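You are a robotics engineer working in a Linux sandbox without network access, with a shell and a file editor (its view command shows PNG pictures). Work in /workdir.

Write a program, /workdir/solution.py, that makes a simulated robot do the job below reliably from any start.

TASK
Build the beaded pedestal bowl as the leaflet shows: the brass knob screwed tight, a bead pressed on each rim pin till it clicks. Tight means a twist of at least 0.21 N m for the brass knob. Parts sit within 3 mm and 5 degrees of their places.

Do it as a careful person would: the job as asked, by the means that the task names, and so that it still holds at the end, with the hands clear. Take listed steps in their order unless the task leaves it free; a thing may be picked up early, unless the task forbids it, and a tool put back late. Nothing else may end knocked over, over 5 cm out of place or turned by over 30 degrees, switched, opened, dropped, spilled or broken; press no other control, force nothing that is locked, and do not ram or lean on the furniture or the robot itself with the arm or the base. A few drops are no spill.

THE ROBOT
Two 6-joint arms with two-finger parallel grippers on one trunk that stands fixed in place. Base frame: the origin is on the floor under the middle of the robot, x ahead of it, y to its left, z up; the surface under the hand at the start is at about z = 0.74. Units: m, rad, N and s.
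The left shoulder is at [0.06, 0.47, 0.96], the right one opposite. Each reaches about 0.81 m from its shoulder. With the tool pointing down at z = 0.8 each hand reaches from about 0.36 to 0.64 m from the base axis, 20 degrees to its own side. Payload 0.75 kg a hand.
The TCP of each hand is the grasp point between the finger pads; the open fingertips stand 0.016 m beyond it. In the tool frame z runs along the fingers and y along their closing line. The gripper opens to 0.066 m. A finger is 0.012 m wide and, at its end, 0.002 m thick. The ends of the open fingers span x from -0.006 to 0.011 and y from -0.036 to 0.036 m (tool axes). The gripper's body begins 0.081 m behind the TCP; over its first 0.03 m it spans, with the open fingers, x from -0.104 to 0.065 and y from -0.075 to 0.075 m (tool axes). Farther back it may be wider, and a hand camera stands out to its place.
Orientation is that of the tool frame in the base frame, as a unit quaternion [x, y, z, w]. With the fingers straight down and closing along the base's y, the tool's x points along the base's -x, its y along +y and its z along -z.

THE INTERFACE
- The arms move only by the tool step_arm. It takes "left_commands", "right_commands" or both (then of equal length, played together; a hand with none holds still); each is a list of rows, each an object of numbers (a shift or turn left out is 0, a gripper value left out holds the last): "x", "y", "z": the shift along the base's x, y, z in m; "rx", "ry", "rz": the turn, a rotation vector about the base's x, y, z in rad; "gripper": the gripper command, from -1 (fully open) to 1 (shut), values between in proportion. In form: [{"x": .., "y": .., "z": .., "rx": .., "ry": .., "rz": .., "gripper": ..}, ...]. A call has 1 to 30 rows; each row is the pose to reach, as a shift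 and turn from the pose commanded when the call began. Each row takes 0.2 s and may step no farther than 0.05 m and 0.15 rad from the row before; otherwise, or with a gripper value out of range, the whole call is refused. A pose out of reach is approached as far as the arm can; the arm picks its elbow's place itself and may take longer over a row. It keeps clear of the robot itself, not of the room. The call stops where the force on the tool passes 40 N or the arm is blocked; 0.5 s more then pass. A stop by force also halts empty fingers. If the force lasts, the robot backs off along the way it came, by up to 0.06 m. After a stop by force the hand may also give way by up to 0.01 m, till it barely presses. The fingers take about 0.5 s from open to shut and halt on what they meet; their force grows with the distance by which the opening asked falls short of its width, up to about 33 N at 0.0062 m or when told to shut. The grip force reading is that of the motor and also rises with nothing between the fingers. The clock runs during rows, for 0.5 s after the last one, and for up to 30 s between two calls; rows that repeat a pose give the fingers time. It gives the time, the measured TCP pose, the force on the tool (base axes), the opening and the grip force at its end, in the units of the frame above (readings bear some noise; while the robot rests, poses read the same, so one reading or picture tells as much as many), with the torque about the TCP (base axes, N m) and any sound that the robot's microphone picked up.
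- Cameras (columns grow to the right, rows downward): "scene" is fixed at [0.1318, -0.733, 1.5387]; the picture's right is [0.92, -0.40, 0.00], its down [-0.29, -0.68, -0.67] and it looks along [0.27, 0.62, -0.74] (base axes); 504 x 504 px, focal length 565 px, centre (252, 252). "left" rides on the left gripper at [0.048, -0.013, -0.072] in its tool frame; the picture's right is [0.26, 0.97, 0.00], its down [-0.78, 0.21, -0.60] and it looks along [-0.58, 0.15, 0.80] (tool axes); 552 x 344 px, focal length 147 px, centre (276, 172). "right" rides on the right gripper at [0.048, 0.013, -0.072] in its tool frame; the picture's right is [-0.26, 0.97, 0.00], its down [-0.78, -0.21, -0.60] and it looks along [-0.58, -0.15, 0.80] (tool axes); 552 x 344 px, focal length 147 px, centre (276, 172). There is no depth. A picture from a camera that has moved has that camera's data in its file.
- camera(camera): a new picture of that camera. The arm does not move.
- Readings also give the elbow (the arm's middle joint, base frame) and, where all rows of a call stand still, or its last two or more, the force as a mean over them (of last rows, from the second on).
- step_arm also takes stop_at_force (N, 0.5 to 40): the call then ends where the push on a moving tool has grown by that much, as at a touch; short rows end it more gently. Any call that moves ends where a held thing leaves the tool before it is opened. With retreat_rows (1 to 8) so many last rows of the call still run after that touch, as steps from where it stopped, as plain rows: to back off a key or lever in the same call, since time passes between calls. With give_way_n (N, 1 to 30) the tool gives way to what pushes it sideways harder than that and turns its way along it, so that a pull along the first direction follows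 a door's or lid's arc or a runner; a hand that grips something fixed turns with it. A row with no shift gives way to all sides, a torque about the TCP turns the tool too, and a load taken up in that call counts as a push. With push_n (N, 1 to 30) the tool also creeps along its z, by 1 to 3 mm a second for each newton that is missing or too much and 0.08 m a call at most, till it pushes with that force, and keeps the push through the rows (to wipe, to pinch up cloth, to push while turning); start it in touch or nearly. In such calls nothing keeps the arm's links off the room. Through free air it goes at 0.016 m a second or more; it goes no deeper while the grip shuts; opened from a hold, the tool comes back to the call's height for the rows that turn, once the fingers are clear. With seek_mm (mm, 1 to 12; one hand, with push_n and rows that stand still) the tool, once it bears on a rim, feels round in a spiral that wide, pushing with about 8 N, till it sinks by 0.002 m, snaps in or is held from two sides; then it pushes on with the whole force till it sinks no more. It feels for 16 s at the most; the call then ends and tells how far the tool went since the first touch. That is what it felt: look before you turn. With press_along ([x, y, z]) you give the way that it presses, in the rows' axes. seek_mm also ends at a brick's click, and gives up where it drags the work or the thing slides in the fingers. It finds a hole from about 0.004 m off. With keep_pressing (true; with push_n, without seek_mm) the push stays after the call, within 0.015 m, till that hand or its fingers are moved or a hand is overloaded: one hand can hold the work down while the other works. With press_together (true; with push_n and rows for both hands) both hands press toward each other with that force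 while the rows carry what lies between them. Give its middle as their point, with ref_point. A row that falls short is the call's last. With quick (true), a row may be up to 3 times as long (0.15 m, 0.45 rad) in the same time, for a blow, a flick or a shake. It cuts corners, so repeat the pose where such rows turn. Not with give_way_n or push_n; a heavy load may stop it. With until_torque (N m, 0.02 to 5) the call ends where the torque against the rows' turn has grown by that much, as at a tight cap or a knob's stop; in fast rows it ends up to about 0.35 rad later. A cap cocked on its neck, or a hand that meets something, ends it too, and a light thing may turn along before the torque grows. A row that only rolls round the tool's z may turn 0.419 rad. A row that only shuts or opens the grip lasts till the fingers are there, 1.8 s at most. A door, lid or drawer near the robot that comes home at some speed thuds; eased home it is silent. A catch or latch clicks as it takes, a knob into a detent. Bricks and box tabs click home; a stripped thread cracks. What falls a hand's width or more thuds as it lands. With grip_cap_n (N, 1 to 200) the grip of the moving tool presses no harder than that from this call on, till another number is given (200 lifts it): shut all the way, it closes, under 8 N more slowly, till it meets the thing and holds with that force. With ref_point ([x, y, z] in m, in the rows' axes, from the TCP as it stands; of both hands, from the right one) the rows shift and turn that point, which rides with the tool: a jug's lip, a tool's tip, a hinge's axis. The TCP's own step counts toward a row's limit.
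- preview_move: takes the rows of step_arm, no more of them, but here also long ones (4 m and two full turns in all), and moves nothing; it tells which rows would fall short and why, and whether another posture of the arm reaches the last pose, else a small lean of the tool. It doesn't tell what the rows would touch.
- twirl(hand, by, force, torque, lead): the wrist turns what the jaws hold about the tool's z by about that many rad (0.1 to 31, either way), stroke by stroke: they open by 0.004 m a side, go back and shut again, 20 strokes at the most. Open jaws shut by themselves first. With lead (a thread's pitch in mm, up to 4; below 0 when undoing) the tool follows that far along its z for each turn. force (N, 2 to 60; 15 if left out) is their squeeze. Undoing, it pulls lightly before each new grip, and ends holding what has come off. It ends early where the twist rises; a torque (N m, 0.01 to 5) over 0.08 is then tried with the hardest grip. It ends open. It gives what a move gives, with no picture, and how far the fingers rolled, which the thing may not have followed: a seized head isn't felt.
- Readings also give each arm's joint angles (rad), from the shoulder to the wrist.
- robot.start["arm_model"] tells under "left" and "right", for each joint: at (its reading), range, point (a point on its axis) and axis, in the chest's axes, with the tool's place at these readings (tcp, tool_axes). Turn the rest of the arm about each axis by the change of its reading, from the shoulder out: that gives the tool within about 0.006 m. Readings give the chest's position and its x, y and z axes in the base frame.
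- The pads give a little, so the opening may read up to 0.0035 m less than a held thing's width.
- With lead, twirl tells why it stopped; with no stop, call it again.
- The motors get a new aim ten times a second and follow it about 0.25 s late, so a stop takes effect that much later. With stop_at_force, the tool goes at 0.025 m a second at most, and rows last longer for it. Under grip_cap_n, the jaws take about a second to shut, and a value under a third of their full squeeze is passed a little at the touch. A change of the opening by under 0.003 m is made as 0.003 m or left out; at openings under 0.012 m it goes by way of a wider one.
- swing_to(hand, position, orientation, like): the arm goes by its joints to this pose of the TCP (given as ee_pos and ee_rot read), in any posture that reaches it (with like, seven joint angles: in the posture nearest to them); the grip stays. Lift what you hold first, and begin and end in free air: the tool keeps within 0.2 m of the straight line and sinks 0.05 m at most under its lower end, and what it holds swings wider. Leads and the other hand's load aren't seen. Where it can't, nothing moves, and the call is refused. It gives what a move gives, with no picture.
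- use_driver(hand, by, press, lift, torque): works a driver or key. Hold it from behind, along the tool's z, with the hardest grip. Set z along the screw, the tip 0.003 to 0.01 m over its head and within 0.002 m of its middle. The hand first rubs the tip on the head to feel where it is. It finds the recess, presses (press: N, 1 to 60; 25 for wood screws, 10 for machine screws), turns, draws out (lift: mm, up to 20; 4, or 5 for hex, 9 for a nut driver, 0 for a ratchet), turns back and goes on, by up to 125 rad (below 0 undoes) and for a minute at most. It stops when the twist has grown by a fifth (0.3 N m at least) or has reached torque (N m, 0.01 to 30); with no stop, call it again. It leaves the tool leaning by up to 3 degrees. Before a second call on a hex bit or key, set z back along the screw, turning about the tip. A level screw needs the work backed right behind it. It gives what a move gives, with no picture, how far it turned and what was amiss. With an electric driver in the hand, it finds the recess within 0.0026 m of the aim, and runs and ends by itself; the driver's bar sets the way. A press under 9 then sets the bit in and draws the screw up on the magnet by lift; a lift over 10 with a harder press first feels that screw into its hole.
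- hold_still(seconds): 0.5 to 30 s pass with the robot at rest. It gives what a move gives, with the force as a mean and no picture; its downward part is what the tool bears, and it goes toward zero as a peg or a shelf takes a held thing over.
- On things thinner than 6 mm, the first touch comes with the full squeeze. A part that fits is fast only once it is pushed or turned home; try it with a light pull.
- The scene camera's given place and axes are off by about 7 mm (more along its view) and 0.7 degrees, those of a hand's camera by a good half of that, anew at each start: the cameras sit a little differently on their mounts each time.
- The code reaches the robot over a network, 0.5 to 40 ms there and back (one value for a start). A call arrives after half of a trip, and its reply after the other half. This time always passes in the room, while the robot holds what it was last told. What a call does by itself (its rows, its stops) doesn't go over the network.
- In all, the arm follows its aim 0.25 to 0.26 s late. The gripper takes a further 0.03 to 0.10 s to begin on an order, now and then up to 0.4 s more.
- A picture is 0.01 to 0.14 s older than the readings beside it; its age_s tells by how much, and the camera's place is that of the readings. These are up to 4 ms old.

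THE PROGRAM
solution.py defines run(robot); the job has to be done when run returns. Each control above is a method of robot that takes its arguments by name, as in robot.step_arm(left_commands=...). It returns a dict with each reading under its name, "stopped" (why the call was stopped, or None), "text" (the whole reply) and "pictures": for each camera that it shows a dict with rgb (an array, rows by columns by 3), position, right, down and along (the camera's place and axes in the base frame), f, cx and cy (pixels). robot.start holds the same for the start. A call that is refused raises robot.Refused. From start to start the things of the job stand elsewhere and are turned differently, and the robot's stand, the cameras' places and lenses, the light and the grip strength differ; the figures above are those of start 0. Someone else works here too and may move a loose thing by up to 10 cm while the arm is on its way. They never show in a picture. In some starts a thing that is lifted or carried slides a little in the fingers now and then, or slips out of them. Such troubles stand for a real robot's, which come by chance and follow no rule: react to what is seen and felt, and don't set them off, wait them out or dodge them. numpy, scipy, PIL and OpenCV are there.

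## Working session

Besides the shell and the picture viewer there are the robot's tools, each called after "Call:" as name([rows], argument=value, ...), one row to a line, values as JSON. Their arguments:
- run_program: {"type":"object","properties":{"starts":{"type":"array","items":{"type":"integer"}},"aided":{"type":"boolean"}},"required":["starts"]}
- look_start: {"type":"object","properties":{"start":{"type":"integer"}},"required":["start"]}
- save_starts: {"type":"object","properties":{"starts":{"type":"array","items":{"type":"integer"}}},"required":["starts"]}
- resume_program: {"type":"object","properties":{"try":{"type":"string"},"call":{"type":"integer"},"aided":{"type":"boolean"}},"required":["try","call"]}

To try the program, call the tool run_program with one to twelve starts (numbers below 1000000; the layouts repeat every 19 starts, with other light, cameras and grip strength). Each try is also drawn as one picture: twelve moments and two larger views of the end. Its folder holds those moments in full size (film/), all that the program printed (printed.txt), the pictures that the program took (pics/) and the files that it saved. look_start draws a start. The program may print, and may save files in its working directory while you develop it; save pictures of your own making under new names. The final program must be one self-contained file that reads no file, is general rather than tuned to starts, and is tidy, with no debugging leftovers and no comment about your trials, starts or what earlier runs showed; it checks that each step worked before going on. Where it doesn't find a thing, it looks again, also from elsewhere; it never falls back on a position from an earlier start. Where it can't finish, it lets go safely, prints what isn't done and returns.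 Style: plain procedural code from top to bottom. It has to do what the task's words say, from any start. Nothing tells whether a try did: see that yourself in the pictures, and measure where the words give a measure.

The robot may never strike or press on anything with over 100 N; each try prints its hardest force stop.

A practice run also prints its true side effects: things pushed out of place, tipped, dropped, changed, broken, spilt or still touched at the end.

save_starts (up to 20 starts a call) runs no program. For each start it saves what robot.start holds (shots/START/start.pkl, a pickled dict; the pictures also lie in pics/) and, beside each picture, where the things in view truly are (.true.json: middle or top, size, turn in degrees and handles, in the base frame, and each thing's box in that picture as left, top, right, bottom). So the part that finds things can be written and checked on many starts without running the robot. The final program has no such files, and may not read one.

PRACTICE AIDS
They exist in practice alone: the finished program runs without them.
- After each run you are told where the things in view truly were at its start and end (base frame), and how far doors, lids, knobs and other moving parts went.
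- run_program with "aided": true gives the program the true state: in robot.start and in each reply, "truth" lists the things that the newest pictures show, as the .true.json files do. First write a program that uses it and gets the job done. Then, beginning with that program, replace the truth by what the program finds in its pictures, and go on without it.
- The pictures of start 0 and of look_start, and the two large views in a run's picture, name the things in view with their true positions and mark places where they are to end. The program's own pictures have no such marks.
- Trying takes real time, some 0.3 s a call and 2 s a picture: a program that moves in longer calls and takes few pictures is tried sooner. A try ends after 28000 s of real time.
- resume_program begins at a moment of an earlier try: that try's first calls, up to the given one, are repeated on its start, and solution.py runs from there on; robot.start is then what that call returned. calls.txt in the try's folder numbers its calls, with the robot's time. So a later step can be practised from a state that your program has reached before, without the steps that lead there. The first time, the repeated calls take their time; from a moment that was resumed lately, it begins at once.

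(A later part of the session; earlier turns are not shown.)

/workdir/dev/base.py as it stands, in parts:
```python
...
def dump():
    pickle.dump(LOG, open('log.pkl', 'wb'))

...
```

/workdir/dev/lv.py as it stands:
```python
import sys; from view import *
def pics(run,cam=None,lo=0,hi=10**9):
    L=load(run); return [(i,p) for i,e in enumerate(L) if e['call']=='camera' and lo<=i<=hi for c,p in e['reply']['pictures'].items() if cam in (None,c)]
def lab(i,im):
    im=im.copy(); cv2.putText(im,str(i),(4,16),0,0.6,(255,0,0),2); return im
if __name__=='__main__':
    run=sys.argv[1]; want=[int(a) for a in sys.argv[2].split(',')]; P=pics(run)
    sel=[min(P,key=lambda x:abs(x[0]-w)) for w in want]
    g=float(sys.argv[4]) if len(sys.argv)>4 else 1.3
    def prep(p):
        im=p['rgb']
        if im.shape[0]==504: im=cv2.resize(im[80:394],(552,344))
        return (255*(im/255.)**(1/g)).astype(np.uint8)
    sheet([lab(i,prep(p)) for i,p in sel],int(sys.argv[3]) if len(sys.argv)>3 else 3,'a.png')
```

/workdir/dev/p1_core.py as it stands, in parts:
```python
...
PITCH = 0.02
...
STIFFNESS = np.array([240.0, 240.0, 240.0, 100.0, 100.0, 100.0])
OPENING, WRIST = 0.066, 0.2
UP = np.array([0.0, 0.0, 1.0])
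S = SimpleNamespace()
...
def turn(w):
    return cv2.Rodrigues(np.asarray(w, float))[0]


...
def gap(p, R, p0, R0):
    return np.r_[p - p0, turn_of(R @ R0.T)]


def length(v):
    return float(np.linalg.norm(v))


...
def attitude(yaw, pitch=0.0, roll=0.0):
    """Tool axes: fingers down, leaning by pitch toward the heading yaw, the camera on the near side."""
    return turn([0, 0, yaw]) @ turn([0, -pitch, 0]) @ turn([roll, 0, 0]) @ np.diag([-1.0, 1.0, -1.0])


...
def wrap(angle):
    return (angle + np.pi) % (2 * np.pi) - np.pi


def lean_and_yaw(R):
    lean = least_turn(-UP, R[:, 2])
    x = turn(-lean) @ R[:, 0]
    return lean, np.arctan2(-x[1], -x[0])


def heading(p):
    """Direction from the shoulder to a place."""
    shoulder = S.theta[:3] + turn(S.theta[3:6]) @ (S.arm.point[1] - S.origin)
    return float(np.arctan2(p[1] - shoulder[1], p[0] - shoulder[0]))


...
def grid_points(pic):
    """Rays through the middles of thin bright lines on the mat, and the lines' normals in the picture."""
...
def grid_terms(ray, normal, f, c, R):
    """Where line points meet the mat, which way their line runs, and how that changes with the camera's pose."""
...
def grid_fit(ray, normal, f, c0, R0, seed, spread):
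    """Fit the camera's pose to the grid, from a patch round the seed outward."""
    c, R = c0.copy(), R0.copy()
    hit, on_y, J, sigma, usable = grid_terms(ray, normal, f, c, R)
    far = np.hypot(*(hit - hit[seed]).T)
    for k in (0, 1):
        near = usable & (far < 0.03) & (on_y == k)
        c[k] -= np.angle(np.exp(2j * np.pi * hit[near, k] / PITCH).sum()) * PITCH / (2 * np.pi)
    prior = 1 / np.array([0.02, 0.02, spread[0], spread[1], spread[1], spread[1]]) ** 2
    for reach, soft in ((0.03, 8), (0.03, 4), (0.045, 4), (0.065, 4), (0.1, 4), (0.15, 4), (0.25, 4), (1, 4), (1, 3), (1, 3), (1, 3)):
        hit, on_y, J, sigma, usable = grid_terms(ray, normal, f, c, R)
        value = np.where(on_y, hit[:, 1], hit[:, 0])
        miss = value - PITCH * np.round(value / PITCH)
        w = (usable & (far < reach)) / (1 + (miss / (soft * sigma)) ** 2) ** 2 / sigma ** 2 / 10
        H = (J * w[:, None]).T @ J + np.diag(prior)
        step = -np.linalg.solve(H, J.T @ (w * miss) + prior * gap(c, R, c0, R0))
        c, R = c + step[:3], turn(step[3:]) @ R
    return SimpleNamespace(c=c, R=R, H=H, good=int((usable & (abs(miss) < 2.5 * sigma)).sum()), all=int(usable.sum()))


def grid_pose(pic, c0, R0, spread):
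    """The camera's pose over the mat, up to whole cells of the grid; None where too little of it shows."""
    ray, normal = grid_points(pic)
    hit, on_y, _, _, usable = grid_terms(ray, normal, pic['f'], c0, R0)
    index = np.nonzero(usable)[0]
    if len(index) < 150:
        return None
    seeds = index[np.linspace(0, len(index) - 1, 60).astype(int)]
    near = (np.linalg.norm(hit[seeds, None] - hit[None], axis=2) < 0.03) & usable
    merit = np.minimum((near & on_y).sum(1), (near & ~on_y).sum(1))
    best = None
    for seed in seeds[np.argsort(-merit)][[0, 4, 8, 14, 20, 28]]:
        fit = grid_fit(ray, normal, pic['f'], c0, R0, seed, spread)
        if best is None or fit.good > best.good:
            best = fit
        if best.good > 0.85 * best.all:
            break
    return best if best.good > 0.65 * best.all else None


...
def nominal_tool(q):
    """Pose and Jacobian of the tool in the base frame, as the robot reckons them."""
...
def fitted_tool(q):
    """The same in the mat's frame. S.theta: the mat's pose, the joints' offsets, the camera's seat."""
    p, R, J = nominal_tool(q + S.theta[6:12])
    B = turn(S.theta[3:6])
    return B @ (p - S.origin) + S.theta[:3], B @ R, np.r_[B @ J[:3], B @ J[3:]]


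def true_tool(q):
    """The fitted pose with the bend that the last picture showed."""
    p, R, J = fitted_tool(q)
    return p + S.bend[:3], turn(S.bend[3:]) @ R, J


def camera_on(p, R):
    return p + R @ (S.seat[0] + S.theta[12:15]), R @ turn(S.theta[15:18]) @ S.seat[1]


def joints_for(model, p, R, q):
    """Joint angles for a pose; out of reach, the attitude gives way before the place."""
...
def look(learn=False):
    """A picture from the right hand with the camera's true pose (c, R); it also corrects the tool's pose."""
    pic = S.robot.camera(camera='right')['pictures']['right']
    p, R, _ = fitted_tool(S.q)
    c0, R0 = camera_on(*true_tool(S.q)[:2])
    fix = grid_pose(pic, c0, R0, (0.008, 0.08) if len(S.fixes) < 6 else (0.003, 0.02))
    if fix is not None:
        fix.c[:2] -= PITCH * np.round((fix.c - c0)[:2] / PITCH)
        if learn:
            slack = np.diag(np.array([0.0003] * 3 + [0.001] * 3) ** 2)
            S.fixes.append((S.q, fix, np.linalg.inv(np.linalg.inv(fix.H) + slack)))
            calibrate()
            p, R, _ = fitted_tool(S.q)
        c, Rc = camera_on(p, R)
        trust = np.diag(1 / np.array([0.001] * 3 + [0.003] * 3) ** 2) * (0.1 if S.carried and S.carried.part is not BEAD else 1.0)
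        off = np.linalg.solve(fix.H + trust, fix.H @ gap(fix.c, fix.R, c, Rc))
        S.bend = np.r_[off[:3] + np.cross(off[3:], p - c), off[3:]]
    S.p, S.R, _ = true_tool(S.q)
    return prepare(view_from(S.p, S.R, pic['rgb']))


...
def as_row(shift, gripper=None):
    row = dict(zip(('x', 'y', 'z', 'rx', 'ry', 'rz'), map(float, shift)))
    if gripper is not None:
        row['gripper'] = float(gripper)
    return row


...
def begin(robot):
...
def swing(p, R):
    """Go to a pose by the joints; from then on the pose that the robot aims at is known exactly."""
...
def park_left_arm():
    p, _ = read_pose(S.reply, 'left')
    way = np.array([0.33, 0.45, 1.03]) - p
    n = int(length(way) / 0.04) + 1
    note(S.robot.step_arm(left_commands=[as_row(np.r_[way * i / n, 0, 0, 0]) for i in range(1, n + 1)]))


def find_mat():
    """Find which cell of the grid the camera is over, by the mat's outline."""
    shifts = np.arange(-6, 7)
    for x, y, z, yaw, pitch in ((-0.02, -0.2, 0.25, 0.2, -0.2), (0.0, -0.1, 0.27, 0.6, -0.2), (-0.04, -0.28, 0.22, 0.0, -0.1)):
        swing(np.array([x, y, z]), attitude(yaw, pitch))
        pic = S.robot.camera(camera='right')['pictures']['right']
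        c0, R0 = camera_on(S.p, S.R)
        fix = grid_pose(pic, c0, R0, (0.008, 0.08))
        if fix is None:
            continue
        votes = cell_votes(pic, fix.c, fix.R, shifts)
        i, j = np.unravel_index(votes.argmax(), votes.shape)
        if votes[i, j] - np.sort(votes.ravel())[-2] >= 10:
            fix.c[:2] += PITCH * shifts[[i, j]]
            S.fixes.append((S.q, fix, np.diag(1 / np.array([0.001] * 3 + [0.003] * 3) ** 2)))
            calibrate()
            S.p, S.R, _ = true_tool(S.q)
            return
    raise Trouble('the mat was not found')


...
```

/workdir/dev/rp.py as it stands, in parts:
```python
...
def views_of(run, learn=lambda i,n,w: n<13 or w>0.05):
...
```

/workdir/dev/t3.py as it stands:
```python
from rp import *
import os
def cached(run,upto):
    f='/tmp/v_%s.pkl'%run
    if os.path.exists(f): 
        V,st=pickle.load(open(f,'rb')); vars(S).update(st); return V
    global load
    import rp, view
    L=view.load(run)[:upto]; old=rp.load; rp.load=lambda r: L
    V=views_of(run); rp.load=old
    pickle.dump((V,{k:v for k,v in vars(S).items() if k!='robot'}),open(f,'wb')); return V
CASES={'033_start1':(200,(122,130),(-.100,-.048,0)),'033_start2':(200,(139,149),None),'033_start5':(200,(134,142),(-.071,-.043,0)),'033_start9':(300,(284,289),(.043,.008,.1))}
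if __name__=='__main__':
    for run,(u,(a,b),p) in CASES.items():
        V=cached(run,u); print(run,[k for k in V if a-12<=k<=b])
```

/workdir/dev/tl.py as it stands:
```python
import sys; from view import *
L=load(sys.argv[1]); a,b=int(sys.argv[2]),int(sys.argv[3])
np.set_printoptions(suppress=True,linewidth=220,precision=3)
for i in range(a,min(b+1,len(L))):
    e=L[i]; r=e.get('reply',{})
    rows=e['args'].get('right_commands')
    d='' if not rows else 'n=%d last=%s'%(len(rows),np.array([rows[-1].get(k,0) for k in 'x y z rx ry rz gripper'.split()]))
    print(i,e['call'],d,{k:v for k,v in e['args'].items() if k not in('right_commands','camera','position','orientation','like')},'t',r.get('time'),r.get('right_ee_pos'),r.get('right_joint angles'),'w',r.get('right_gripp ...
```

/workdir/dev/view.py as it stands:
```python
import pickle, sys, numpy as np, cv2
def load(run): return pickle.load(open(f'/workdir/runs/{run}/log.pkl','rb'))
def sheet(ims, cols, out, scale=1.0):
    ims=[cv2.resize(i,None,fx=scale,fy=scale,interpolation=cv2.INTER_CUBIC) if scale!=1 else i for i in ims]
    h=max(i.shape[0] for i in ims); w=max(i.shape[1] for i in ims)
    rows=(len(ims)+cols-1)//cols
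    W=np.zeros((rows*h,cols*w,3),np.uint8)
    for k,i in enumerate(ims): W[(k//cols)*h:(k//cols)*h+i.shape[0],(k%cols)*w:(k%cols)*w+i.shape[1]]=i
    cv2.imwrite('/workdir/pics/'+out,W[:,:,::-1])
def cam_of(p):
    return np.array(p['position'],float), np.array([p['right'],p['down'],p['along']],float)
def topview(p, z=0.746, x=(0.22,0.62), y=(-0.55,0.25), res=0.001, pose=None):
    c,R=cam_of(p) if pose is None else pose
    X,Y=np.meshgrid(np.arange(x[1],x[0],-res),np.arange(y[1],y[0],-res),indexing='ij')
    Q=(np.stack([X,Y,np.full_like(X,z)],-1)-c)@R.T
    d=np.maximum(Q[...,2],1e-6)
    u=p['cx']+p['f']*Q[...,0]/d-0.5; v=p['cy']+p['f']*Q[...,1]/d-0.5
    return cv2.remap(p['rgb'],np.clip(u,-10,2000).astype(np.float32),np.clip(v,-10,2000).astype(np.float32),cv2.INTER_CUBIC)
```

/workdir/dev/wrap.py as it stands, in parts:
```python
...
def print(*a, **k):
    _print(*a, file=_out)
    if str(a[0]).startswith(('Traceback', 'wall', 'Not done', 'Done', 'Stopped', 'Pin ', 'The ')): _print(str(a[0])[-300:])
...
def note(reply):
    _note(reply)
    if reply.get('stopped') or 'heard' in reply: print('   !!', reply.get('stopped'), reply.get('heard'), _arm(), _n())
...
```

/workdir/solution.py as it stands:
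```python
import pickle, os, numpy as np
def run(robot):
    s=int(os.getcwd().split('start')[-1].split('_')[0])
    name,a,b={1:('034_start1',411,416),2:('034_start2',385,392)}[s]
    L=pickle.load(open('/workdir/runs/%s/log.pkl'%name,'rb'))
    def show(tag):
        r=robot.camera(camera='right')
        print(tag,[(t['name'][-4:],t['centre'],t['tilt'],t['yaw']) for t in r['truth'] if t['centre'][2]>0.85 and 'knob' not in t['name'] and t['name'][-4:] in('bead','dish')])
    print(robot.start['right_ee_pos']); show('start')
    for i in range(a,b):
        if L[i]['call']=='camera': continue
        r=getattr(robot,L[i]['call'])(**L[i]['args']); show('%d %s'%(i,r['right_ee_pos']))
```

Call:
resume_program(try="034_start1", call=409, aided=true)

```text
start 1: the program ran to its end; ended at 775 s after 11 calls; force stops 0; side effects: none; picture: runs/035_start1/film.png
truly, at the start (base frame, m): marble plinth middle [0.453, -0.147, 0.801], turned -90.0 degrees; flared foot middle [0.318, -0.022, 0.772], turned -90.0 degrees; wooden collar middle [0.303, -0.117, 0.759], turned -90.0 degrees; fluted dish middle [0.453, 0.108, 0.781], turned -90.0 degrees; brass knob middle [0.303, -0.197, 0.756], turned -90.0 degrees; rim bead middle [0.313, -0.287, 0.766], turned -90.0 degrees; rim bead middle [0.313, -0.339, 0.766], turned -90.0 degrees; rim bead middle [0.313, -0.391, 0.766], turned -90.0 degrees; rim bead middle [0.313, -0.443, 0.766], turned -90.0 degrees; rim bead middle [0.383, -0.287, 0.766], turned -90.0 degrees; rim bead middle [0.383, -0.339, 0.766], turned -90.0 degrees; rim bead middle [0.383, -0.391, 0.766], turned -90.0 degrees; rim bead middle [0.383, -0.443, 0.766], turned -90.0 degrees; rim bead middle [0.453, -0.287, 0.766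], turned -90.0 degrees; rim bead middle [0.453, -0.339, 0.766], turned -90.0 degrees; rim bead middle [0.453, -0.391, 0.766], turned -90.0 degrees
truly, at the end (base frame, m): marble plinth middle [0.452, -0.151, 0.801], turned -94.0 degrees; flared foot middle [0.451, -0.151, 0.79], turned -94.0 degrees; wooden collar middle [0.452, -0.151, 0.829], turned -95.0 degrees; fluted dish middle [0.452, -0.151, 0.877], turned -94.0 degrees; brass knob middle [0.452, -0.151, 0.856], turned -90.0 degrees; rim bead middle [0.313, -0.287, 0.766], turned -90.0 degrees; rim bead middle [0.313, -0.339, 0.766], turned -90.0 degrees; rim bead middle [0.313, -0.391, 0.766], turned -90.0 degrees; rim bead middle [0.476, -0.145, 0.857], turned 82.0 degrees; rim bead middle [0.383, -0.287, 0.766], turned -90.0 degrees; rim bead middle [0.383, -0.339, 0.766], turned -90.0 degrees; rim bead middle [0.383, -0.391, 0.766], turned -90.0 degrees; rim bead middle [0.383, -0.443, 0.766], turned -90.0 degrees; rim bead middle [0.453, -0.287, 0.766], turned -90.0 degrees; rim bead middle [0.453, -0.339, 0.766], turned -90.0 degrees; rim bead middle [0.453, -0.391, 0.766], turned -90.0 degrees
[0.5299, -0.1531, 0.9452]
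start [('dish', [0.452, -0.151, 0.877], 0, -94.0), ('bead', [0.528, -0.157, 0.936], 4, 93.0)]
411 [0.527, -0.154, 0.9442] [('dish', [0.452, -0.151, 0.877], 0, -94.0), ('bead', [0.525, -0.157, 0.935], 4, 93.0)]
412 [0.5277, -0.1539, 0.9453] [('dish', [0.452, -0.151, 0.877], 0, -94.0), ('bead', [0.526, -0.157, 0.936], 4, 93.0)]
413 [0.5275, -0.1534, 0.9333] [('dish', [0.452, -0.151, 0.877], 0, -94.0), ('bead', [0.525, -0.157, 0.924], 3, 93.0)]
414 [0.5274, -0.1536, 0.9328] [('dish', [0.452, -0.151, 0.877], 0, -94.0), ('bead', [0.476, -0.145, 0.857], 32, 82.0)]
415 [0.5168, -0.1566, 0.9618] [('dish', [0.452, -0.151, 0.877], 0, -94.0), ('bead', [0.476, -0.145, 0.857], 32, 82.0)]
```

Call:
resume_program(try="034_start2", call=384, aided=true)

```text
start 2: the program ran to its end; ended at 743 s after 13 calls; force stops 0; side effects: pb bead4 is still touched; picture: runs/036_start2/film.png
truly, at the start (base frame, m): marble plinth middle [0.453, -0.147, 0.801], turned -90.0 degrees; flared foot middle [0.318, -0.022, 0.772], turned -90.0 degrees; wooden collar middle [0.303, -0.117, 0.759], turned -90.0 degrees; fluted dish middle [0.453, 0.108, 0.781], turned -90.0 degrees; brass knob middle [0.303, -0.197, 0.756], turned -90.0 degrees; rim bead middle [0.313, -0.287, 0.766], turned -90.0 degrees; rim bead middle [0.313, -0.339, 0.766], turned -90.0 degrees; rim bead middle [0.313, -0.391, 0.766], turned -90.0 degrees; rim bead middle [0.313, -0.443, 0.766], turned -90.0 degrees; rim bead middle [0.383, -0.287, 0.766], turned -90.0 degrees; rim bead middle [0.383, -0.339, 0.766], turned -90.0 degrees; rim bead middle [0.383, -0.391, 0.766], turned -90.0 degrees; rim bead middle [0.383, -0.443, 0.766], turned -90.0 degrees; rim bead middle [0.453,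 -0.287, 0.766], turned -90.0 degrees; rim bead middle [0.453, -0.339, 0.766], turned -90.0 degrees; rim bead middle [0.453, -0.391, 0.766], turned -90.0 degrees
truly, at the end (base frame, m): marble plinth middle [0.452, -0.148, 0.801], turned -92.0 degrees; flared foot middle [0.451, -0.148, 0.79], turned -92.0 degrees; wooden collar middle [0.452, -0.148, 0.829], turned -93.0 degrees; fluted dish middle [0.452, -0.149, 0.877], turned -93.0 degrees; brass knob middle [0.452, -0.148, 0.856], turned -92.0 degrees; rim bead middle [0.313, -0.287, 0.766], turned -90.0 degrees; rim bead middle [0.313, -0.339, 0.766], turned -90.0 degrees; rim bead middle [0.313, -0.391, 0.766], turned -90.0 degrees; rim bead middle [0.53, -0.154, 0.909], turned -47.0 degrees; rim bead middle [0.383, -0.287, 0.766], turned -90.0 degrees; rim bead middle [0.383, -0.339, 0.766], turned -90.0 degrees; rim bead middle [0.383, -0.391, 0.766], turned -90.0 degrees; rim bead middle [0.383, -0.443, 0.766], turned -88.0 degrees; rim bead middle [0.453, -0.287, 0.766], turned -90.0 degrees; rim bead middle [0.453, -0.339, 0.766], turned -90.0 degrees; rim bead middle [0.453, -0.391, 0.766], turned -90.0 degrees
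[0.5291, -0.1615, 0.9316]
start [('dish', [0.451, -0.149, 0.877], 0, -94.0), ('bead', [0.531, -0.153, 0.926], 179, -50.0)]
385 [0.5296, -0.1614, 0.9259] [('dish', [0.452, -0.149, 0.877], 0, -93.0), ('bead', [0.531, -0.153, 0.92], 177, -51.0)]
386 [0.529, -0.1616, 0.9192] [('dish', [0.452, -0.149, 0.877], 0, -93.0), ('bead', [0.53, -0.154, 0.909], 180, -47.0)]
387 [0.5269, -0.1687, 0.9527] [('dish', [0.452, -0.149, 0.877], 0, -93.0), ('bead', [0.53, -0.154, 0.909], 180, -47.0)]
388 [0.531, -0.1622, 0.9468] [('dish', [0.452, -0.149, 0.877], 0, -93.0), ('bead', [0.53, -0.154, 0.909], 180, -47.0)]
390 [0.5302, -0.1612, 0.9452] [('dish', [0.452, -0.149, 0.877], 0, -93.0), ('bead', [0.53, -0.154, 0.909], 180, -47.0)]
391 [0.5295, -0.1616, 0.9327] [('dish', [0.452, -0.149, 0.877], 0, -93.0), ('bead', [0.53, -0.154, 0.909], 180, -47.0)]
```

```bash
cd /workdir/dev; cat > t10.py <<'E'
from rp import *
import rp
_gp=grid_pose; last=[None]
def gp(*a):
    last[0]=_gp(*a); return last[0]
rp.grid_pose=gp
_look=look; rec=[]
def lk(learn=False):
    c0,R0=camera_on(*fitted_tool(S.q)[:2])
    v=_look(learn); f=last[0]
    rec.append((S.width,S.p.copy(),S.bend.copy(),None if f is None else (f.good,f.all,gap(f.c,f.R,c0,R0),np.sqrt(np.diag(np.linalg.inv(f.H))),gap(f.c,f.R,c0,R0)@np.linalg.solve(np.linalg.inv(f.H)+np.diag(np.array([.001]*3+[.003]*3)**2),gap(f.c,f.R,c0,R0)))))
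    return v
rp.look=lk
if __name__=='__main__':
    run=sys.argv[1]; V=views_of(run,learn=lambda i,n,w: n<13 or not 0.003<w<0.0215 and not 0.026<w<0.028 and not 0.037<w<0.046)
    pickle.dump(dict(zip(V,rec)),open('/tmp/rec_%s.pkl'%run,'wb'))
E
for r in 034_start1 034_start2 034_start3 034_start5 031_start9 031_start10 031_start12 031_start13 031_start15 031_start16 031_start17; do OMP_NUM_THREADS=1 python t10.py $r & done; wait; cat > t11.py <<'E'
import pickle,glob,numpy as np
np.set_printoptions(linewidth=200,suppress=True,precision=1)
for f in sorted(glob.glob('/tmp/rec_*.pkl')):
    R=pickle.load(open(f,'rb')); ks=list(R)[13:]
    chi=np.array([R[k][3][4] for k in ks if R[k][3]]); print(f[9:-4],len(ks),'none',sum(R[k][3] is None for k in ks),'chi pct',np.percentile(chi,[50,90,99,100]))
    for k in ks:
        w,p,b,x=R[k]
        if x and (x[4]>20 or np.linalg.norm(b[:3])>0.003) and not 0.005<w<0.008: print('   ',k,'w %.0f'%(w*1000),p*1000,'bend',b*1000,x[:2],'gap',x[2]*1000,'sd',x[3]*1000,'chi %.0f'%x[4])
E
python t11.py | cut -c1-230
```

```text
031_start10 107 none 0 chi pct [ 0.6  3.   7.9 44.4]
    403 w 0 [115.6  31.2 201.9] bend [-0.8 -1.6 -2.1 10.6 -4.7  4.4] (625, 835) gap [ 0.2 -5.7 -1.7 21.6  1.1  4.3] sd [2.7 1.4 0.5 4.8 9.4 1.7] chi 44
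031_start12 107 none 1 chi pct [0.7 2.6 7.  7.3]
031_start13 107 none 0 chi pct [ 0.8  3.2  7.4 66.2]
    386 w 0 [115.   30.3 196.9] bend [-0.9 -2.1 -2.7 13.6 -6.7  1.2] (679, 1035) gap [ 1.  -7.  -2.3 26.7  1.8  2.7] sd [2.3 1.3 0.4 4.5 8.  1.5] chi 66
031_start16 107 none 1 chi pct [0.8 3.6 7.7 9.6]
031_start9 111 none 0 chi pct [ 1.5  4.   9.4 11.8]
034_start1 92 none 0 chi pct [  0.9   4.1 106.9 109.4]
    408 w 20 [126.4 -10.6 196.6] bend [  1.5   0.1  -7.1 -16.    0.   -5.9] (1377, 1806) gap [  1.8   2.1  -7.  -17.3   1.1  -6.2] sd [0.8 0.4 0.2 0.7 3.  0.3] chi 90
    410 w 20 [125.6 -10.1 191.7] bend [  1.9  -0.5  -7.8 -16.9  -1.8  -6.3] (1202, 1596) gap [  1.5   1.7  -8.  -18.5  -3.   -6.8] sd [0.9 0.5 0.3 0.9 3.6 0.3] chi 107
    417 w 0 [122.7 -12.3 209.5] bend [-0.1  1.3 -1.1 -4.1 -0.6  0.6] (475, 574) gap [ -3.6   6.2  -4.9 -16.4  -2.8   9.1] sd [1.4 1.1 0.9 2.9 2.9 2.4] chi 25
    426 w 66 [115.3 -11.9 202.3] bend [  2.5   1.1  -6.6 -17.    3.7  -8.4] (1242, 1600) gap [  3.6   3.8  -6.4 -19.2   6.4  -9. ] sd [0.5 0.4 0.2 0.8 1.8 0.3] chi 109
034_start2 80 none 0 chi pct [  0.9   5.9 125.2 126.2]
    403 w 66 [115.4  -5.5 203.1] bend [  2.5   1.4  -6.6 -16.8   3.6  -6.3] (1114, 1510) gap [  4.2   4.6  -6.8 -20.7   8.1  -7.5] sd [0.5 0.5 0.2 0.9 2.  0.3] chi 116
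    419 w 66 [116.5  -6.3 204.5] bend [  3.    1.7  -7.  -17.3   4.2  -6.6] (1111, 1472) gap [  4.7   4.7  -6.9 -20.3   8.9  -7.5] sd [0.5 0.5 0.2 0.8 2.  0.3] chi 126
    436 w 66 [114.3  -6.9 202.7] bend [  3.1   1.5  -6.9 -18.2   2.9  -5.7] (1117, 1565) gap [  4.4   4.6  -6.9 -21.2   6.7  -6.5] sd [0.5 0.5 0.2 0.9 2.  0.3] chi 125
    452 w 66 [115.7  -5.7 204.1] bend [  3.1   1.6  -6.7 -16.6   3.6  -6.6] (1075, 1471) gap [  4.8   4.7  -6.7 -19.9   8.3  -7.6] sd [0.5 0.5 0.2 0.9 2.  0.3] chi 120
034_start3 92 none 3 chi pct [ 1.1  3.3  8.2 11.3]
034_start5 111 none 0 chi pct [ 1.3  4.  45.8 52.3]
    483 w 20 [130.2  -6.8 201.3] bend [ 1.  -0.  -3.3 -7.   3.5 -1.1] (669, 786) gap [  4.7   2.5  -7.4 -19.1  12.3  -5.5] sd [0.9 0.7 0.9 2.3 2.8 1. ] chi 49
    485 w 20 [131.2  -8.1 189.8] bend [ 0.7 -1.1 -5.2 -9.2 -0.3 -0.7] (508, 636) gap [  0.2   1.6  -6.9 -15.6  -2.4  -0.8] sd [1.5 0.9 0.5 2.  4.4 2.5] chi 52bash:  6797 Killed                     OMP_NUM_THREADS=1 python t10.py $r
```

```bash
cd /workdir/dev; free -g | head -2; nproc; cat > t12.py <<'E'
from t3 import *
ims=[]
for run,k in (('034_start1',408),('034_start2',403)):
    V=cached(run,1000); v=V[k]; ks=sorted(V); j=ks[ks.index(k)-1]
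    L=load(run); note(L[k-1]['reply']); del L
    c0,R0=camera_on(*fitted_tool(S.q)[:2]); pic=dict(rgb=v.rgb,f=v.f,cx=v.cx,cy=v.cy)
    for sp in ((0.003,0.02),(0.0015,0.006),(0.001,0.003)):
        f=grid_pose(pic,c0,R0,sp); print(run,sp,f and (f.good,f.all,np.round(gap(f.c,f.R,c0,R0)*1000,1)))
    f=grid_pose(pic,c0,R0,(0.003,0.02))
    for c,R in ((f.c,f.R),(c0,R0)):
        ray,normal=grid_points(pic); hit,on_y,J,sigma,usable=grid_terms(ray,normal,v.f,c,R)
        val=np.where(on_y,hit[:,1],hit[:,0]); miss=val-PITCH*np.round(val/PITCH); im=v.rgb.copy(); uv=ray[:,:2]*v.f+[v.cx,v.cy]
        for u,m,s,ok in zip(uv,miss,sigma,usable):
            if ok: im[int(u[1]),int(u[0])]=(0,0,255) if abs(m)<2.5*s else (255,0,0)
        print('  good at',(usable&(abs(miss)<2.5*sigma)).sum()); ims.append(im)
sheet(ims,2,'a.png',1.4)
E
python t12.py
```

```text
               total        used        free      shared  buff/cache   available
Mem:               3           0           3           0           0           3
2
034_start1 (0.003, 0.02) (1377, 1806, array([  1.7,   2. ,  -6.9, -17.4,   0.6,  -6. ]))
034_start1 (0.0015, 0.006) (1559, 1804, array([ 0.2, -0.7,  0.1,  1.5,  1.3, -1. ]))
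034_start1 (0.001, 0.003) (1577, 1805, array([-0.2,  0.5,  0.1, -1. , -0.1, -1.4]))
  good at 1372
  good at 1535
034_start2 (0.003, 0.02) (1109, 1510, array([  4.2,   4.7,  -6.7, -20.4,   8.1,  -7.4]))
034_start2 (0.0015, 0.006) (1256, 1511, array([-0.2,  0.7, -0.3, -0.9, -0.6, -0.1]))
034_start2 (0.001, 0.003) (1257, 1511, array([-0.3,  1. , -0.2, -1.5, -0.8, -0.2]))
  good at 1123
  good at 1223
```

View /workdir/pics/a.png

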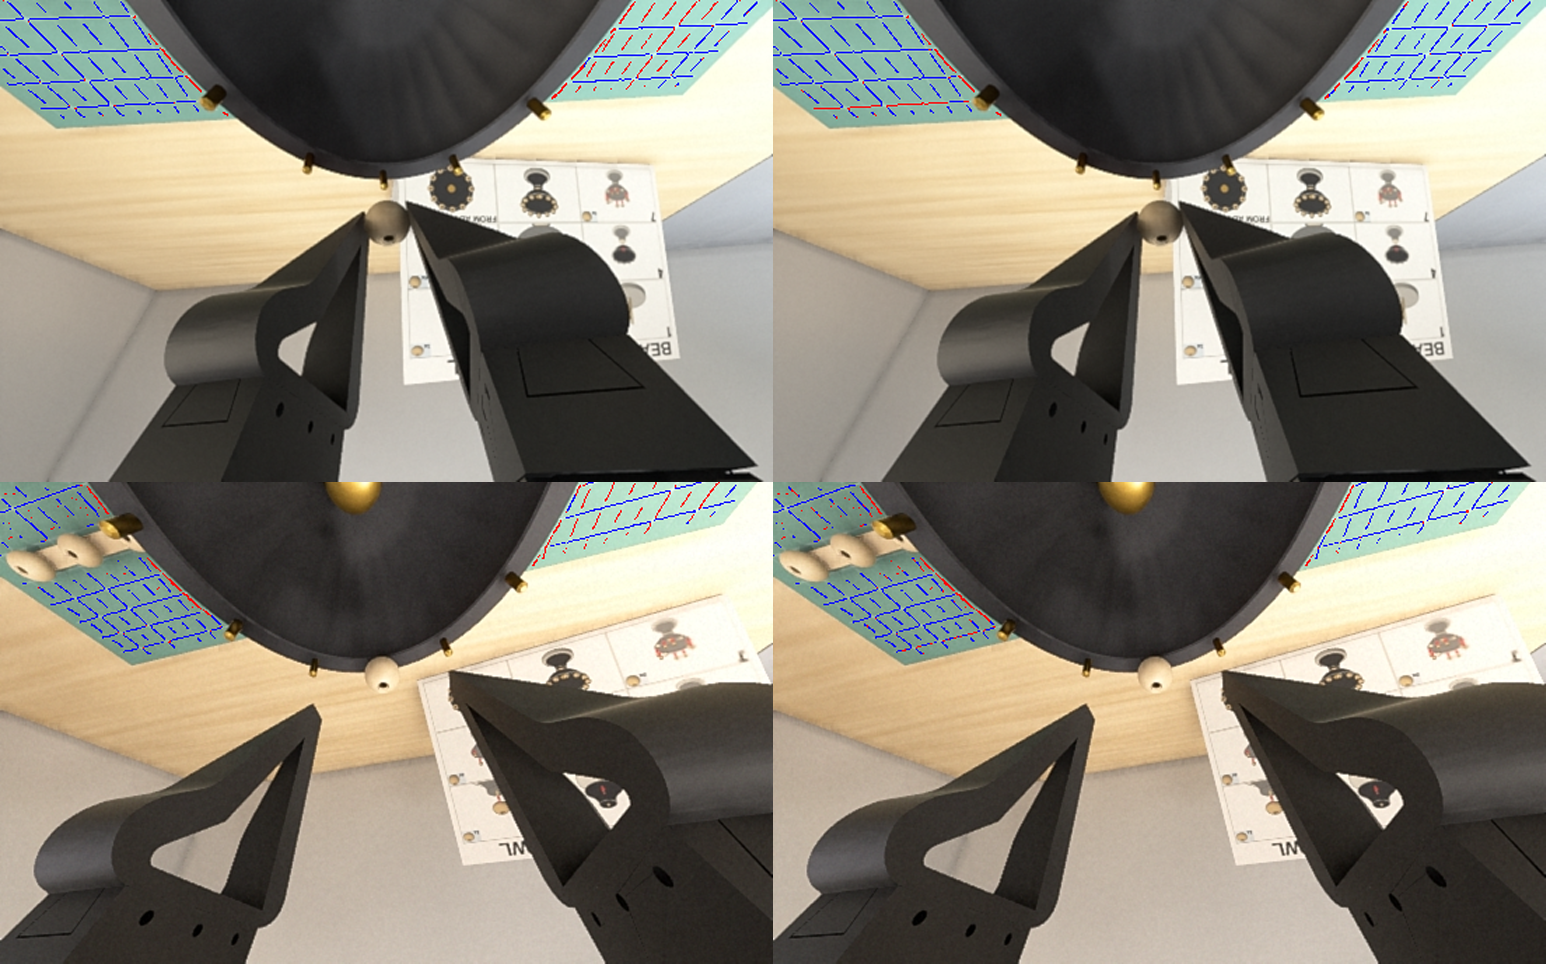

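```bash
cd /workdir/dev; python - <<'E'
def sub(f,a,b):
    s=open(f).read(); assert s.count(a)==1,(f,a,s.count(a)); open(f,'w').write(s.replace(a,b))
sub('p1_core.py','''    """Fit the camera's pose to the grid, from a patch round the seed outward."""
    c, R = c0.copy(), R0.copy()
    hit, on_y, J, sigma, usable = grid_terms(ray, normal, f, c, R)
    far = np.hypot(*(hit - hit[seed]).T)
''','''    """Fit the camera's pose to the grid: from a patch round the seed outward, or with no seed to all of it at once."""
    c, R = c0.copy(), R0.copy()
    hit, on_y, J, sigma, usable = grid_terms(ray, normal, f, c, R)
    far = np.zeros(len(hit)) if seed is None else np.hypot(*(hit - hit[seed]).T)
''')
sub('p1_core.py','''    for seed in seeds[np.argsort(-merit)][[0, 4, 8, 14, 20, 28]]:''','''    for seed in [None, *seeds[np.argsort(-merit)][[0, 4, 8, 14, 20, 28]]]:''')
E
rm /tmp/rec_*; (for r in 034_start1 034_start2 034_start5 031_start9 031_start15; do OMP_NUM_THREADS=1 python t10.py $r; done) & (for r in 031_start10 031_start12 031_start13 031_start16 031_start17; do OMP_NUM_THREADS=1 python t10.py $r; done); wait; python t11.py | cut -c1-230
```

```text
031_start10 107 none 0 chi pct [0.6 2.8 6.3 7.9]
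031_start12 107 none 1 chi pct [0.7 2.6 7.  7.3]
031_start13 107 none 0 chi pct [0.8 3.  6.2 7.5]
031_start15 109 none 2 chi pct [0.7 3.  8.1 9.8]
031_start16 107 none 1 chi pct [0.7 3.4 7.4 9.9]
031_start17 107 none 0 chi pct [0.7 2.6 5.8 7.7]
031_start9 111 none 0 chi pct [1.5 4.  9.3 9.8]
034_start1 92 none 0 chi pct [0.8 3.1 6.8 7.2]
034_start2 80 none 0 chi pct [ 0.9  3.4 12.1 12.2]
034_start5 111 none 0 chi pct [ 1.4  3.7 11.4 45.7]
    485 w 20 [131.1  -8.  190.2] bend [ 0.7 -1.  -4.9 -8.6 -0.2 -0.6] (510, 636) gap [  0.2   1.5  -6.5 -14.6  -2.1  -0.8] sd [1.5 0.9 0.5 2.  4.4 2.5] chi 46
```

```bash
cd /workdir/dev; python - <<'E'
def sub(f,a,b):
    s=open(f).read(); assert s.count(a)==1,(f,a,s.count(a)); open(f,'w').write(s.replace(a,b))
sub('p1_core.py','''    if fix is not None:
        fix.c[:2] -= PITCH * np.round((fix.c - c0)[:2] / PITCH)
        if learn:
''','''    if fix is not None:
        fix.c[:2] -= PITCH * np.round((fix.c - c0)[:2] / PITCH)
        miss = gap(fix.c, fix.R, *camera_on(p, R))
    if fix is not None and (len(S.fixes) < 12 or miss @ np.linalg.solve(np.linalg.inv(fix.H) + np.diag(GIVE ** 2), miss) < 25):
        if learn:
''')
sub('p1_core.py','''np.diag(1 / np.array([0.001] * 3 + [0.003] * 3) ** 2) * (0.1''','''np.diag(1 / GIVE ** 2) * (0.1''')
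sub('p1_core.py','''np.diag(1 / np.array([0.001] * 3 + [0.003] * 3) ** 2)))''','''np.diag(1 / GIVE ** 2)))''')
sub('p1_core.py','''OPENING, WRIST =''','''GIVE = np.array([0.001] * 3 + [0.003] * 3)                       # how far the camera may lie from its fitted pose
OPENING, WRIST =''')
E
grep -A12 "search bead centre \[ -38.4" ../runs/034_start5/trace.txt | cut -c1-200; python tl.py 034_start5 326 339 | cut -c1-240; python lv.py 034_start5 325,330,333,341 2
```

```text
search bead centre [ -38.4 -303.8   11.4] axis [-0.68 -0.1   0.72] #320
plan_grip bead None #320
plan_grip bead lean [ 1. -5.] yaw 8 #320
confirm bead True p [ -31.8 -302.9    4.2] tilt [-39.2  -5.5] sw -0.38 out 1.00 ring nan pins nan n 88 #323
confirm bead True p [ -31.8 -302.6    4.2] tilt [-39.2  -5.5] sw -0.27 out 0.93 ring nan pins nan n 79 #325
settle miss [0.  0.1 0.2] step [ 0.7 -1.5 -0.5] tcp [ -36.5 -303.2   21.6] w 36.0 F [-2.5, -0.7, 1.3]  #327
see_held True held [-3.9 -0.1 18. ] tilt [-39.7  -6.1] last sw 0.03 out 0.94 ring 1.00 pins nan n 46 #330
plan_rest tcp [-63. 144.  17.] lean [  5. -34.] tilt 5 #330
let_go tcp [-72.7 143.5  61.4] w 36.4 F [-2.2, -7.1, 1.3]  #337
   !! None thud tcp [-156.4  133.7  197.7] w 36.4 F [-0.2, -0.2, -3.9]  #338
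places_round bead [-66. 144.   0.] -> [] #348
places_round bead [ 50.  -0. 100.] -> [] #356
places_round bead [-70. 260.   0.] -> [] #364
326 step_arm n=6 last=[-0.001 -0.001 -0.    -0.004  0.004  0.006  0.   ] {} t 606.1 [0.3682, -0.4475, 0.7683] [0.089, 0.298, 0.0, 2.337, -0.063, 0.417, -0.094] w 0.036 F [-3.6, -0.6, 2.4]   
327 step_arm n=6 last=[-0.002  0.    -0.     0.003  0.008 -0.007  0.   ] {} t 607.9 [0.3663, -0.4473, 0.7676] [0.089, 0.3, 0.0, 2.335, -0.052, 0.428, -0.096] w 0.036 F [-2.5, -0.7, 1.3]   
328 step_arm n=1 last=[0. 0. 0. 0. 0. 0. 1.] {} t 608.8 [0.3665, -0.4473, 0.7677] [0.089, 0.3, 0.0, 2.335, -0.052, 0.428, -0.096] w 0.0204 F [-4.2, -1.4, 2.0]   
329 step_arm n=3 last=[-0.001 -0.001  0.03  -0.003 -0.022 -0.001  0.   ] {} t 609.9 [0.3683, -0.4478, 0.7937] [0.087, 0.209, 0.0, 2.337, -0.051, 0.496, -0.099] w 0.0204 F [5.3, 1.0, -4.7]   
330 camera  {} t None None None w None F None   
331 step_arm n=8 last=[-0.012 -0.007  0.171 -0.02  -0.023 -0.02   0.   ] {} t 613.7 [0.3531, -0.4541, 0.9607] [0.087, -0.225, 0.0, 2.159, -0.056, 1.098, -0.103] w 0.0204 F [1.0, 0.5, -3.6]   
332 step_arm n=30 last=[-0.097  0.439 -0.002 -1.141 -0.133  2.799  0.   ] {} t 620.4 [0.2612, -0.0201, 0.9615] [1.381, 0.349, 0.0, 1.559, -0.681, 1.108, -1.595] w 0.0204 F [-0.3, -6.4, -0.9]   
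333 step_arm n=9 last=[ 0.081  0.029 -0.172 -0.058 -0.015  0.096  0.   ] {} t 622.7 [0.326, 0.0067, 0.81] [1.26, 0.71, 0.0, 1.499, -0.84, 0.806, -1.548] w 0.0204 F [-3.0, -5.3, 1.7]   
334 camera  {} t None None None w None F None   
335 step_arm n=7 last=[ 0.011  0.003 -0.042  0.009  0.006  0.008  0.   ] {} t 623.5 [0.3261, 0.0072, 0.8101] [1.26, 0.71, 0.0, 1.499, -0.841, 0.805, -1.548] w 0.0204 F [-2.6, -4.5, 3.1]   
336 step_arm n=24 last=[ 0.011  0.003 -0.05   0.008  0.007  0.007  0.   ] {} t 624.3 [0.3261, 0.0072, 0.8102] [1.26, 0.71, 0.0, 1.497, -0.841, 0.805, -1.548] w 0.0204 F [-1.6, -4.2, 2.7]   
337 step_arm n=1 last=[ 0.     0.     0.     0.     0.     0.    -0.106] {} t 625.2 [0.3263, 0.0079, 0.8104] [1.26, 0.712, 0.0, 1.496, -0.84, 0.805, -1.55] w 0.0364 F [-2.2, -7.1, 1.3]   
338 step_arm n=6 last=[-0.084 -0.012  0.151  0.026 -0.007 -0.014  0.   ] {} t 627.1 [0.2446, -0.0033, 0.9479] [1.428, 0.407, 0.0, 1.52, -0.705, 1.121, -1.644] w 0.0364 F [-0.2, -0.2, -3.9]  thud 
339 swing_to  {'hand': 'right'} t 627.9 [0.2448, -0.0055, 0.9516] [1.428, 0.405, 0.0, 1.511, -0.698, 1.143, -1.665] w 0.0364 F [-0.2, 0.5, -4.3]   
```

View /workdir/pics/a.png

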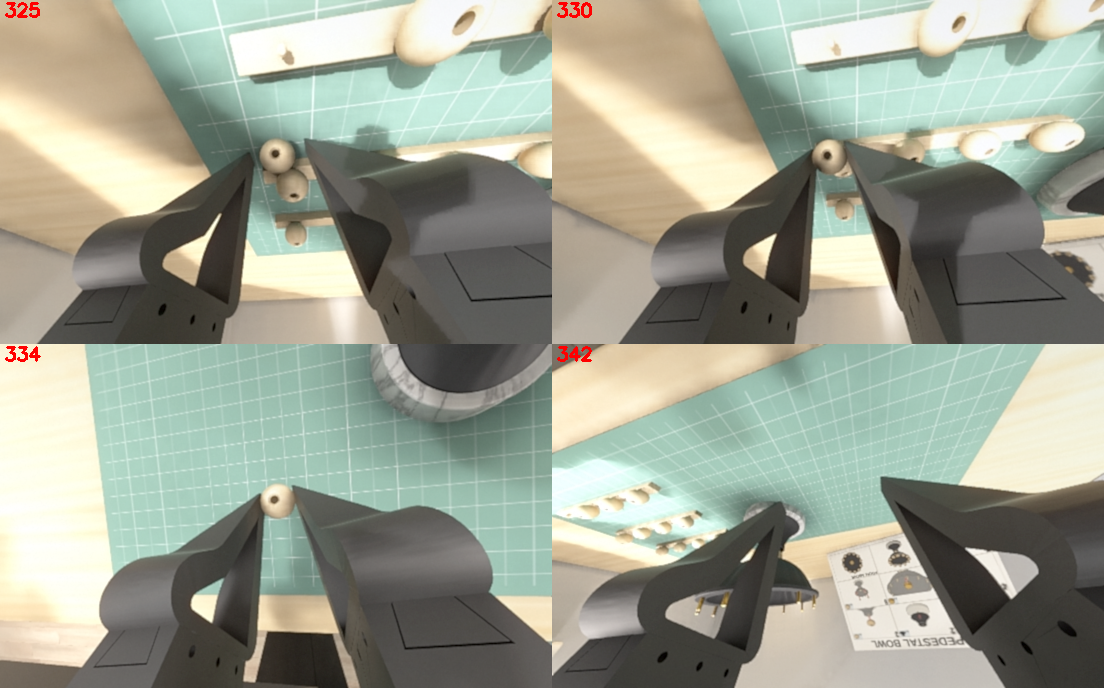

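```bash
cd /workdir/dev; python - <<'E'
import pickle,glob,re,numpy as np
for f in sorted(glob.glob('/workdir/runs/034_*/log.pkl')):
    L=pickle.load(open(f,'rb'))
    for i,e in enumerate(L):
        r=e.get('reply',{})
        for k,v in r.items():
            if 'out of reach' in k: print(f.split('/')[-2],i,v[:110],r['right_ee_pos'],r['right_joint angles'],r['right_elbow'])
        if 'refused' in e: print(f.split('/')[-2],i,e['call'],e['refused'])
E
```

```text
034_start1 369 row 1 (row 1: the arm would meet the robot's body; short by 0.027 m and 0.0 rad) [0.3399, 0.0107, 0.7678] [1.276, 0.967, 0.0, 1.166, -0.794, 1.119, -1.293] [0.1421, -0.201, 1.0808]
034_start1 370 row 1 (row 1: the arm would meet the robot's body; short by 0.032 m and 0.0 rad) [0.3399, 0.0107, 0.7679] [1.276, 0.967, 0.0, 1.166, -0.794, 1.119, -1.293] [0.1421, -0.201, 1.0808]
034_start1 372 row 1 (row 1: the arm would meet the robot's body; short by 0.002 m and 0.07 rad) [0.3383, 0.0089, 0.7698] [1.276, 0.962, 0.0, 1.169, -0.784, 1.127, -1.276] [0.1409, -0.202, 1.083]
034_start1 374 row 1 (row 1: the arm would meet the robot's body; short by 0.032 m and 0.0 rad) [0.3383, 0.0089, 0.7699] [1.276, 0.96, 0.0, 1.169, -0.784, 1.127, -1.276] [0.1409, -0.202, 1.083]
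034_start1 375 row 1 (row 1: the arm would meet the robot's body; short by 0.033 m and 0.0 rad) [0.3383, 0.0089, 0.7701] [1.276, 0.96, 0.0, 1.169, -0.784, 1.127, -1.276] [0.1409, -0.202, 1.083]
034_start1 376 swing_to it found no way there; nothing moved
034_start11 162 row 19 (row 19: the arm would meet the robot's body; short by 0.006 m and 0.0 rad) [0.3177, 0.001, 0.7926] [1.25, 0.878, 0.0, 1.173, -0.546, 1.187, -1.318] [0.145, -0.215, 1.106]
034_start11 164 row 2 (row 2: the arm would meet the robot's body; short by 0.007 m and 0.0 rad) [0.3175, 0.0006, 0.7902] [1.25, 0.881, 0.0, 1.173, -0.546, 1.185, -1.316] [0.145, -0.214, 1.105]
034_start11 165 row 1 (row 1: the arm would meet the robot's body; short by 0.008 m and 0.0 rad) [0.3174, 0.0006, 0.79] [1.25, 0.881, 0.0, 1.173, -0.546, 1.185, -1.316] [0.145, -0.214, 1.105]
034_start11 322 row 1 (row 1: the arm can't take that pose from this posture; short by 0.0 m and 0.052 rad) [0.4459, -0.144, 0.8658] [0.695, 0.618, 0.0, 1.309, 0.019, 1.206, -2.025] [0.2311, -0.328, 1.1699]
034_start5 333 row 9 (row 9: the arm would meet the robot's body; short by 0.023 m and 0.0 rad) [0.326, 0.0067, 0.81] [1.26, 0.71, 0.0, 1.499, -0.84, 0.806, -1.548] [0.1339, -0.2409, 1.149]
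034_start5 335 row 1 (row 1: the arm would meet the robot's body; short by 0.01 m and 0.0 rad) [0.3261, 0.0072, 0.8101] [1.26, 0.71, 0.0, 1.499, -0.841, 0.805, -1.548] [0.1339, -0.2409, 1.149]
034_start5 336 row 1 (row 1: the arm would meet the robot's body; short by 0.009 m and 0.017 rad) [0.3261, 0.0072, 0.8102] [1.26, 0.71, 0.0, 1.497, -0.841, 0.805, -1.548] [0.1339, -0.2409, 1.149]
```

```bash
cd /workdir/dev; cat > e18.py <<'E'


def run(robot):
    import pickle
    begin(robot); park_left_arm()
    swing(np.array([0.0, -0.05, 0.2]), attitude(0.7))
    rng = np.random.default_rng(1); out = []
    p0, R0, _ = nominal_tool(S.aim)
    while len(out) < 450:
        p = rng.uniform([-0.22, -0.42, 0.02], [0.0, 0.35, 0.24]); toward = heading(p)
        lean = rng.uniform(-0.65, 0.65, 2) * rng.uniform(0, 1) ** 0.5
        R = turn(np.r_[lean, 0]) @ attitude(toward + rng.uniform(-2.6, 2.6))
        q = joints_for(true_tool, p, R, np.array([toward, 0.3, 1.5, 0.0, 1.2, wrap(toward - lean_and_yaw(R)[1])]))
        if length(gap(p, R, *true_tool(q)[:2])) > 0.001 or abs(q[5]) > 2.8 or q[4] < 0.2 or q[1] < -0.6: continue
        rows = [as_row(gap(*nominal_tool(S.aim + (q - S.aim) * s)[:2], p0, R0)) for s in np.arange(1, 9) / 8]
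        try: t = robot.preview_move(right_commands=rows)['text']
        except robot.Refused as e: t = 'REFUSED ' + str(e)
        out.append((p, R, q, t))
    pickle.dump((out, S.arm), open('prev.pkl', 'wb'))
    for o in out[:4]: print(o[3][:300])
E
cd /workdir; cat dev/p[1-5]_*.py dev/e18.py > solution.py
```

```text
(no output)
```

Call:
run_program(starts=[6])

```text
start 6: the program ran to its end; ended at 13 s after 452 calls; force stops 0; side effects: none; picture: runs/037_start6/film.png
truly, at the start (base frame, m): marble plinth middle [0.453, -0.147, 0.801], turned -90.0 degrees; flared foot middle [0.318, -0.022, 0.772], turned -90.0 degrees; wooden collar middle [0.303, -0.117, 0.759], turned -90.0 degrees; fluted dish middle [0.453, 0.108, 0.781], turned -90.0 degrees; brass knob middle [0.303, -0.197, 0.756], turned -90.0 degrees; rim bead middle [0.313, -0.287, 0.766], turned -90.0 degrees; rim bead middle [0.313, -0.339, 0.766], turned -90.0 degrees; rim bead middle [0.313, -0.391, 0.766], turned -90.0 degrees; rim bead middle [0.313, -0.443, 0.766], turned -90.0 degrees; rim bead middle [0.383, -0.287, 0.766], turned -90.0 degrees; rim bead middle [0.383, -0.339, 0.766], turned -90.0 degrees; rim bead middle [0.383, -0.391, 0.766], turned -90.0 degrees; rim bead middle [0.383, -0.443, 0.766], turned -90.0 degrees; rim bead middle [0.453, -0.287, 0.766], turned -90.0 degrees; rim bead middle [0.453, -0.339, 0.766], turned -90.0 degrees; rim bead middle [0.453, -0.391, 0.766], turned -90.0 degrees
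truly, at the end (base frame, m): marble plinth middle [0.453, -0.147, 0.801], turned -90.0 degrees; flared foot middle [0.318, -0.022, 0.772], turned -90.0 degrees; wooden collar middle [0.303, -0.117, 0.759], turned -90.0 degrees; fluted dish middle [0.453, 0.108, 0.781], turned -90.0 degrees; brass knob middle [0.303, -0.197, 0.756], turned -90.0 degrees; rim bead middle [0.313, -0.287, 0.766], turned -90.0 degrees; rim bead middle [0.313, -0.339, 0.766], turned -90.0 degrees; rim bead middle [0.313, -0.391, 0.766], turned -90.0 degrees; rim bead middle [0.313, -0.443, 0.766], turned -90.0 degrees; rim bead middle [0.383, -0.287, 0.766], turned -90.0 degrees; rim bead middle [0.383, -0.339, 0.766], turned -90.0 degrees; rim bead middle [0.383, -0.391, 0.766], turned -90.0 degrees; rim bead middle [0.383, -0.443, 0.766], turned -90.0 degrees; rim bead middle [0.453, -0.287, 0.766], turned -90.0 degrees; rim bead middle [0.453, -0.339, 0.766], turned -90.0 degrees; rim bead middle [0.453, -0.391, 0.766], turned -90.0 degrees
every row is in reach
every row is in reach
right hand would fall short: row 8 (row 8: the arm would meet the robot's body; short by 0.004 m and 0.017 rad; no clear posture reaches the last pose from here; it does with the tool turned by [-0.157, 0.209, -0.052] rad about the base axes)
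every row is in reach
```

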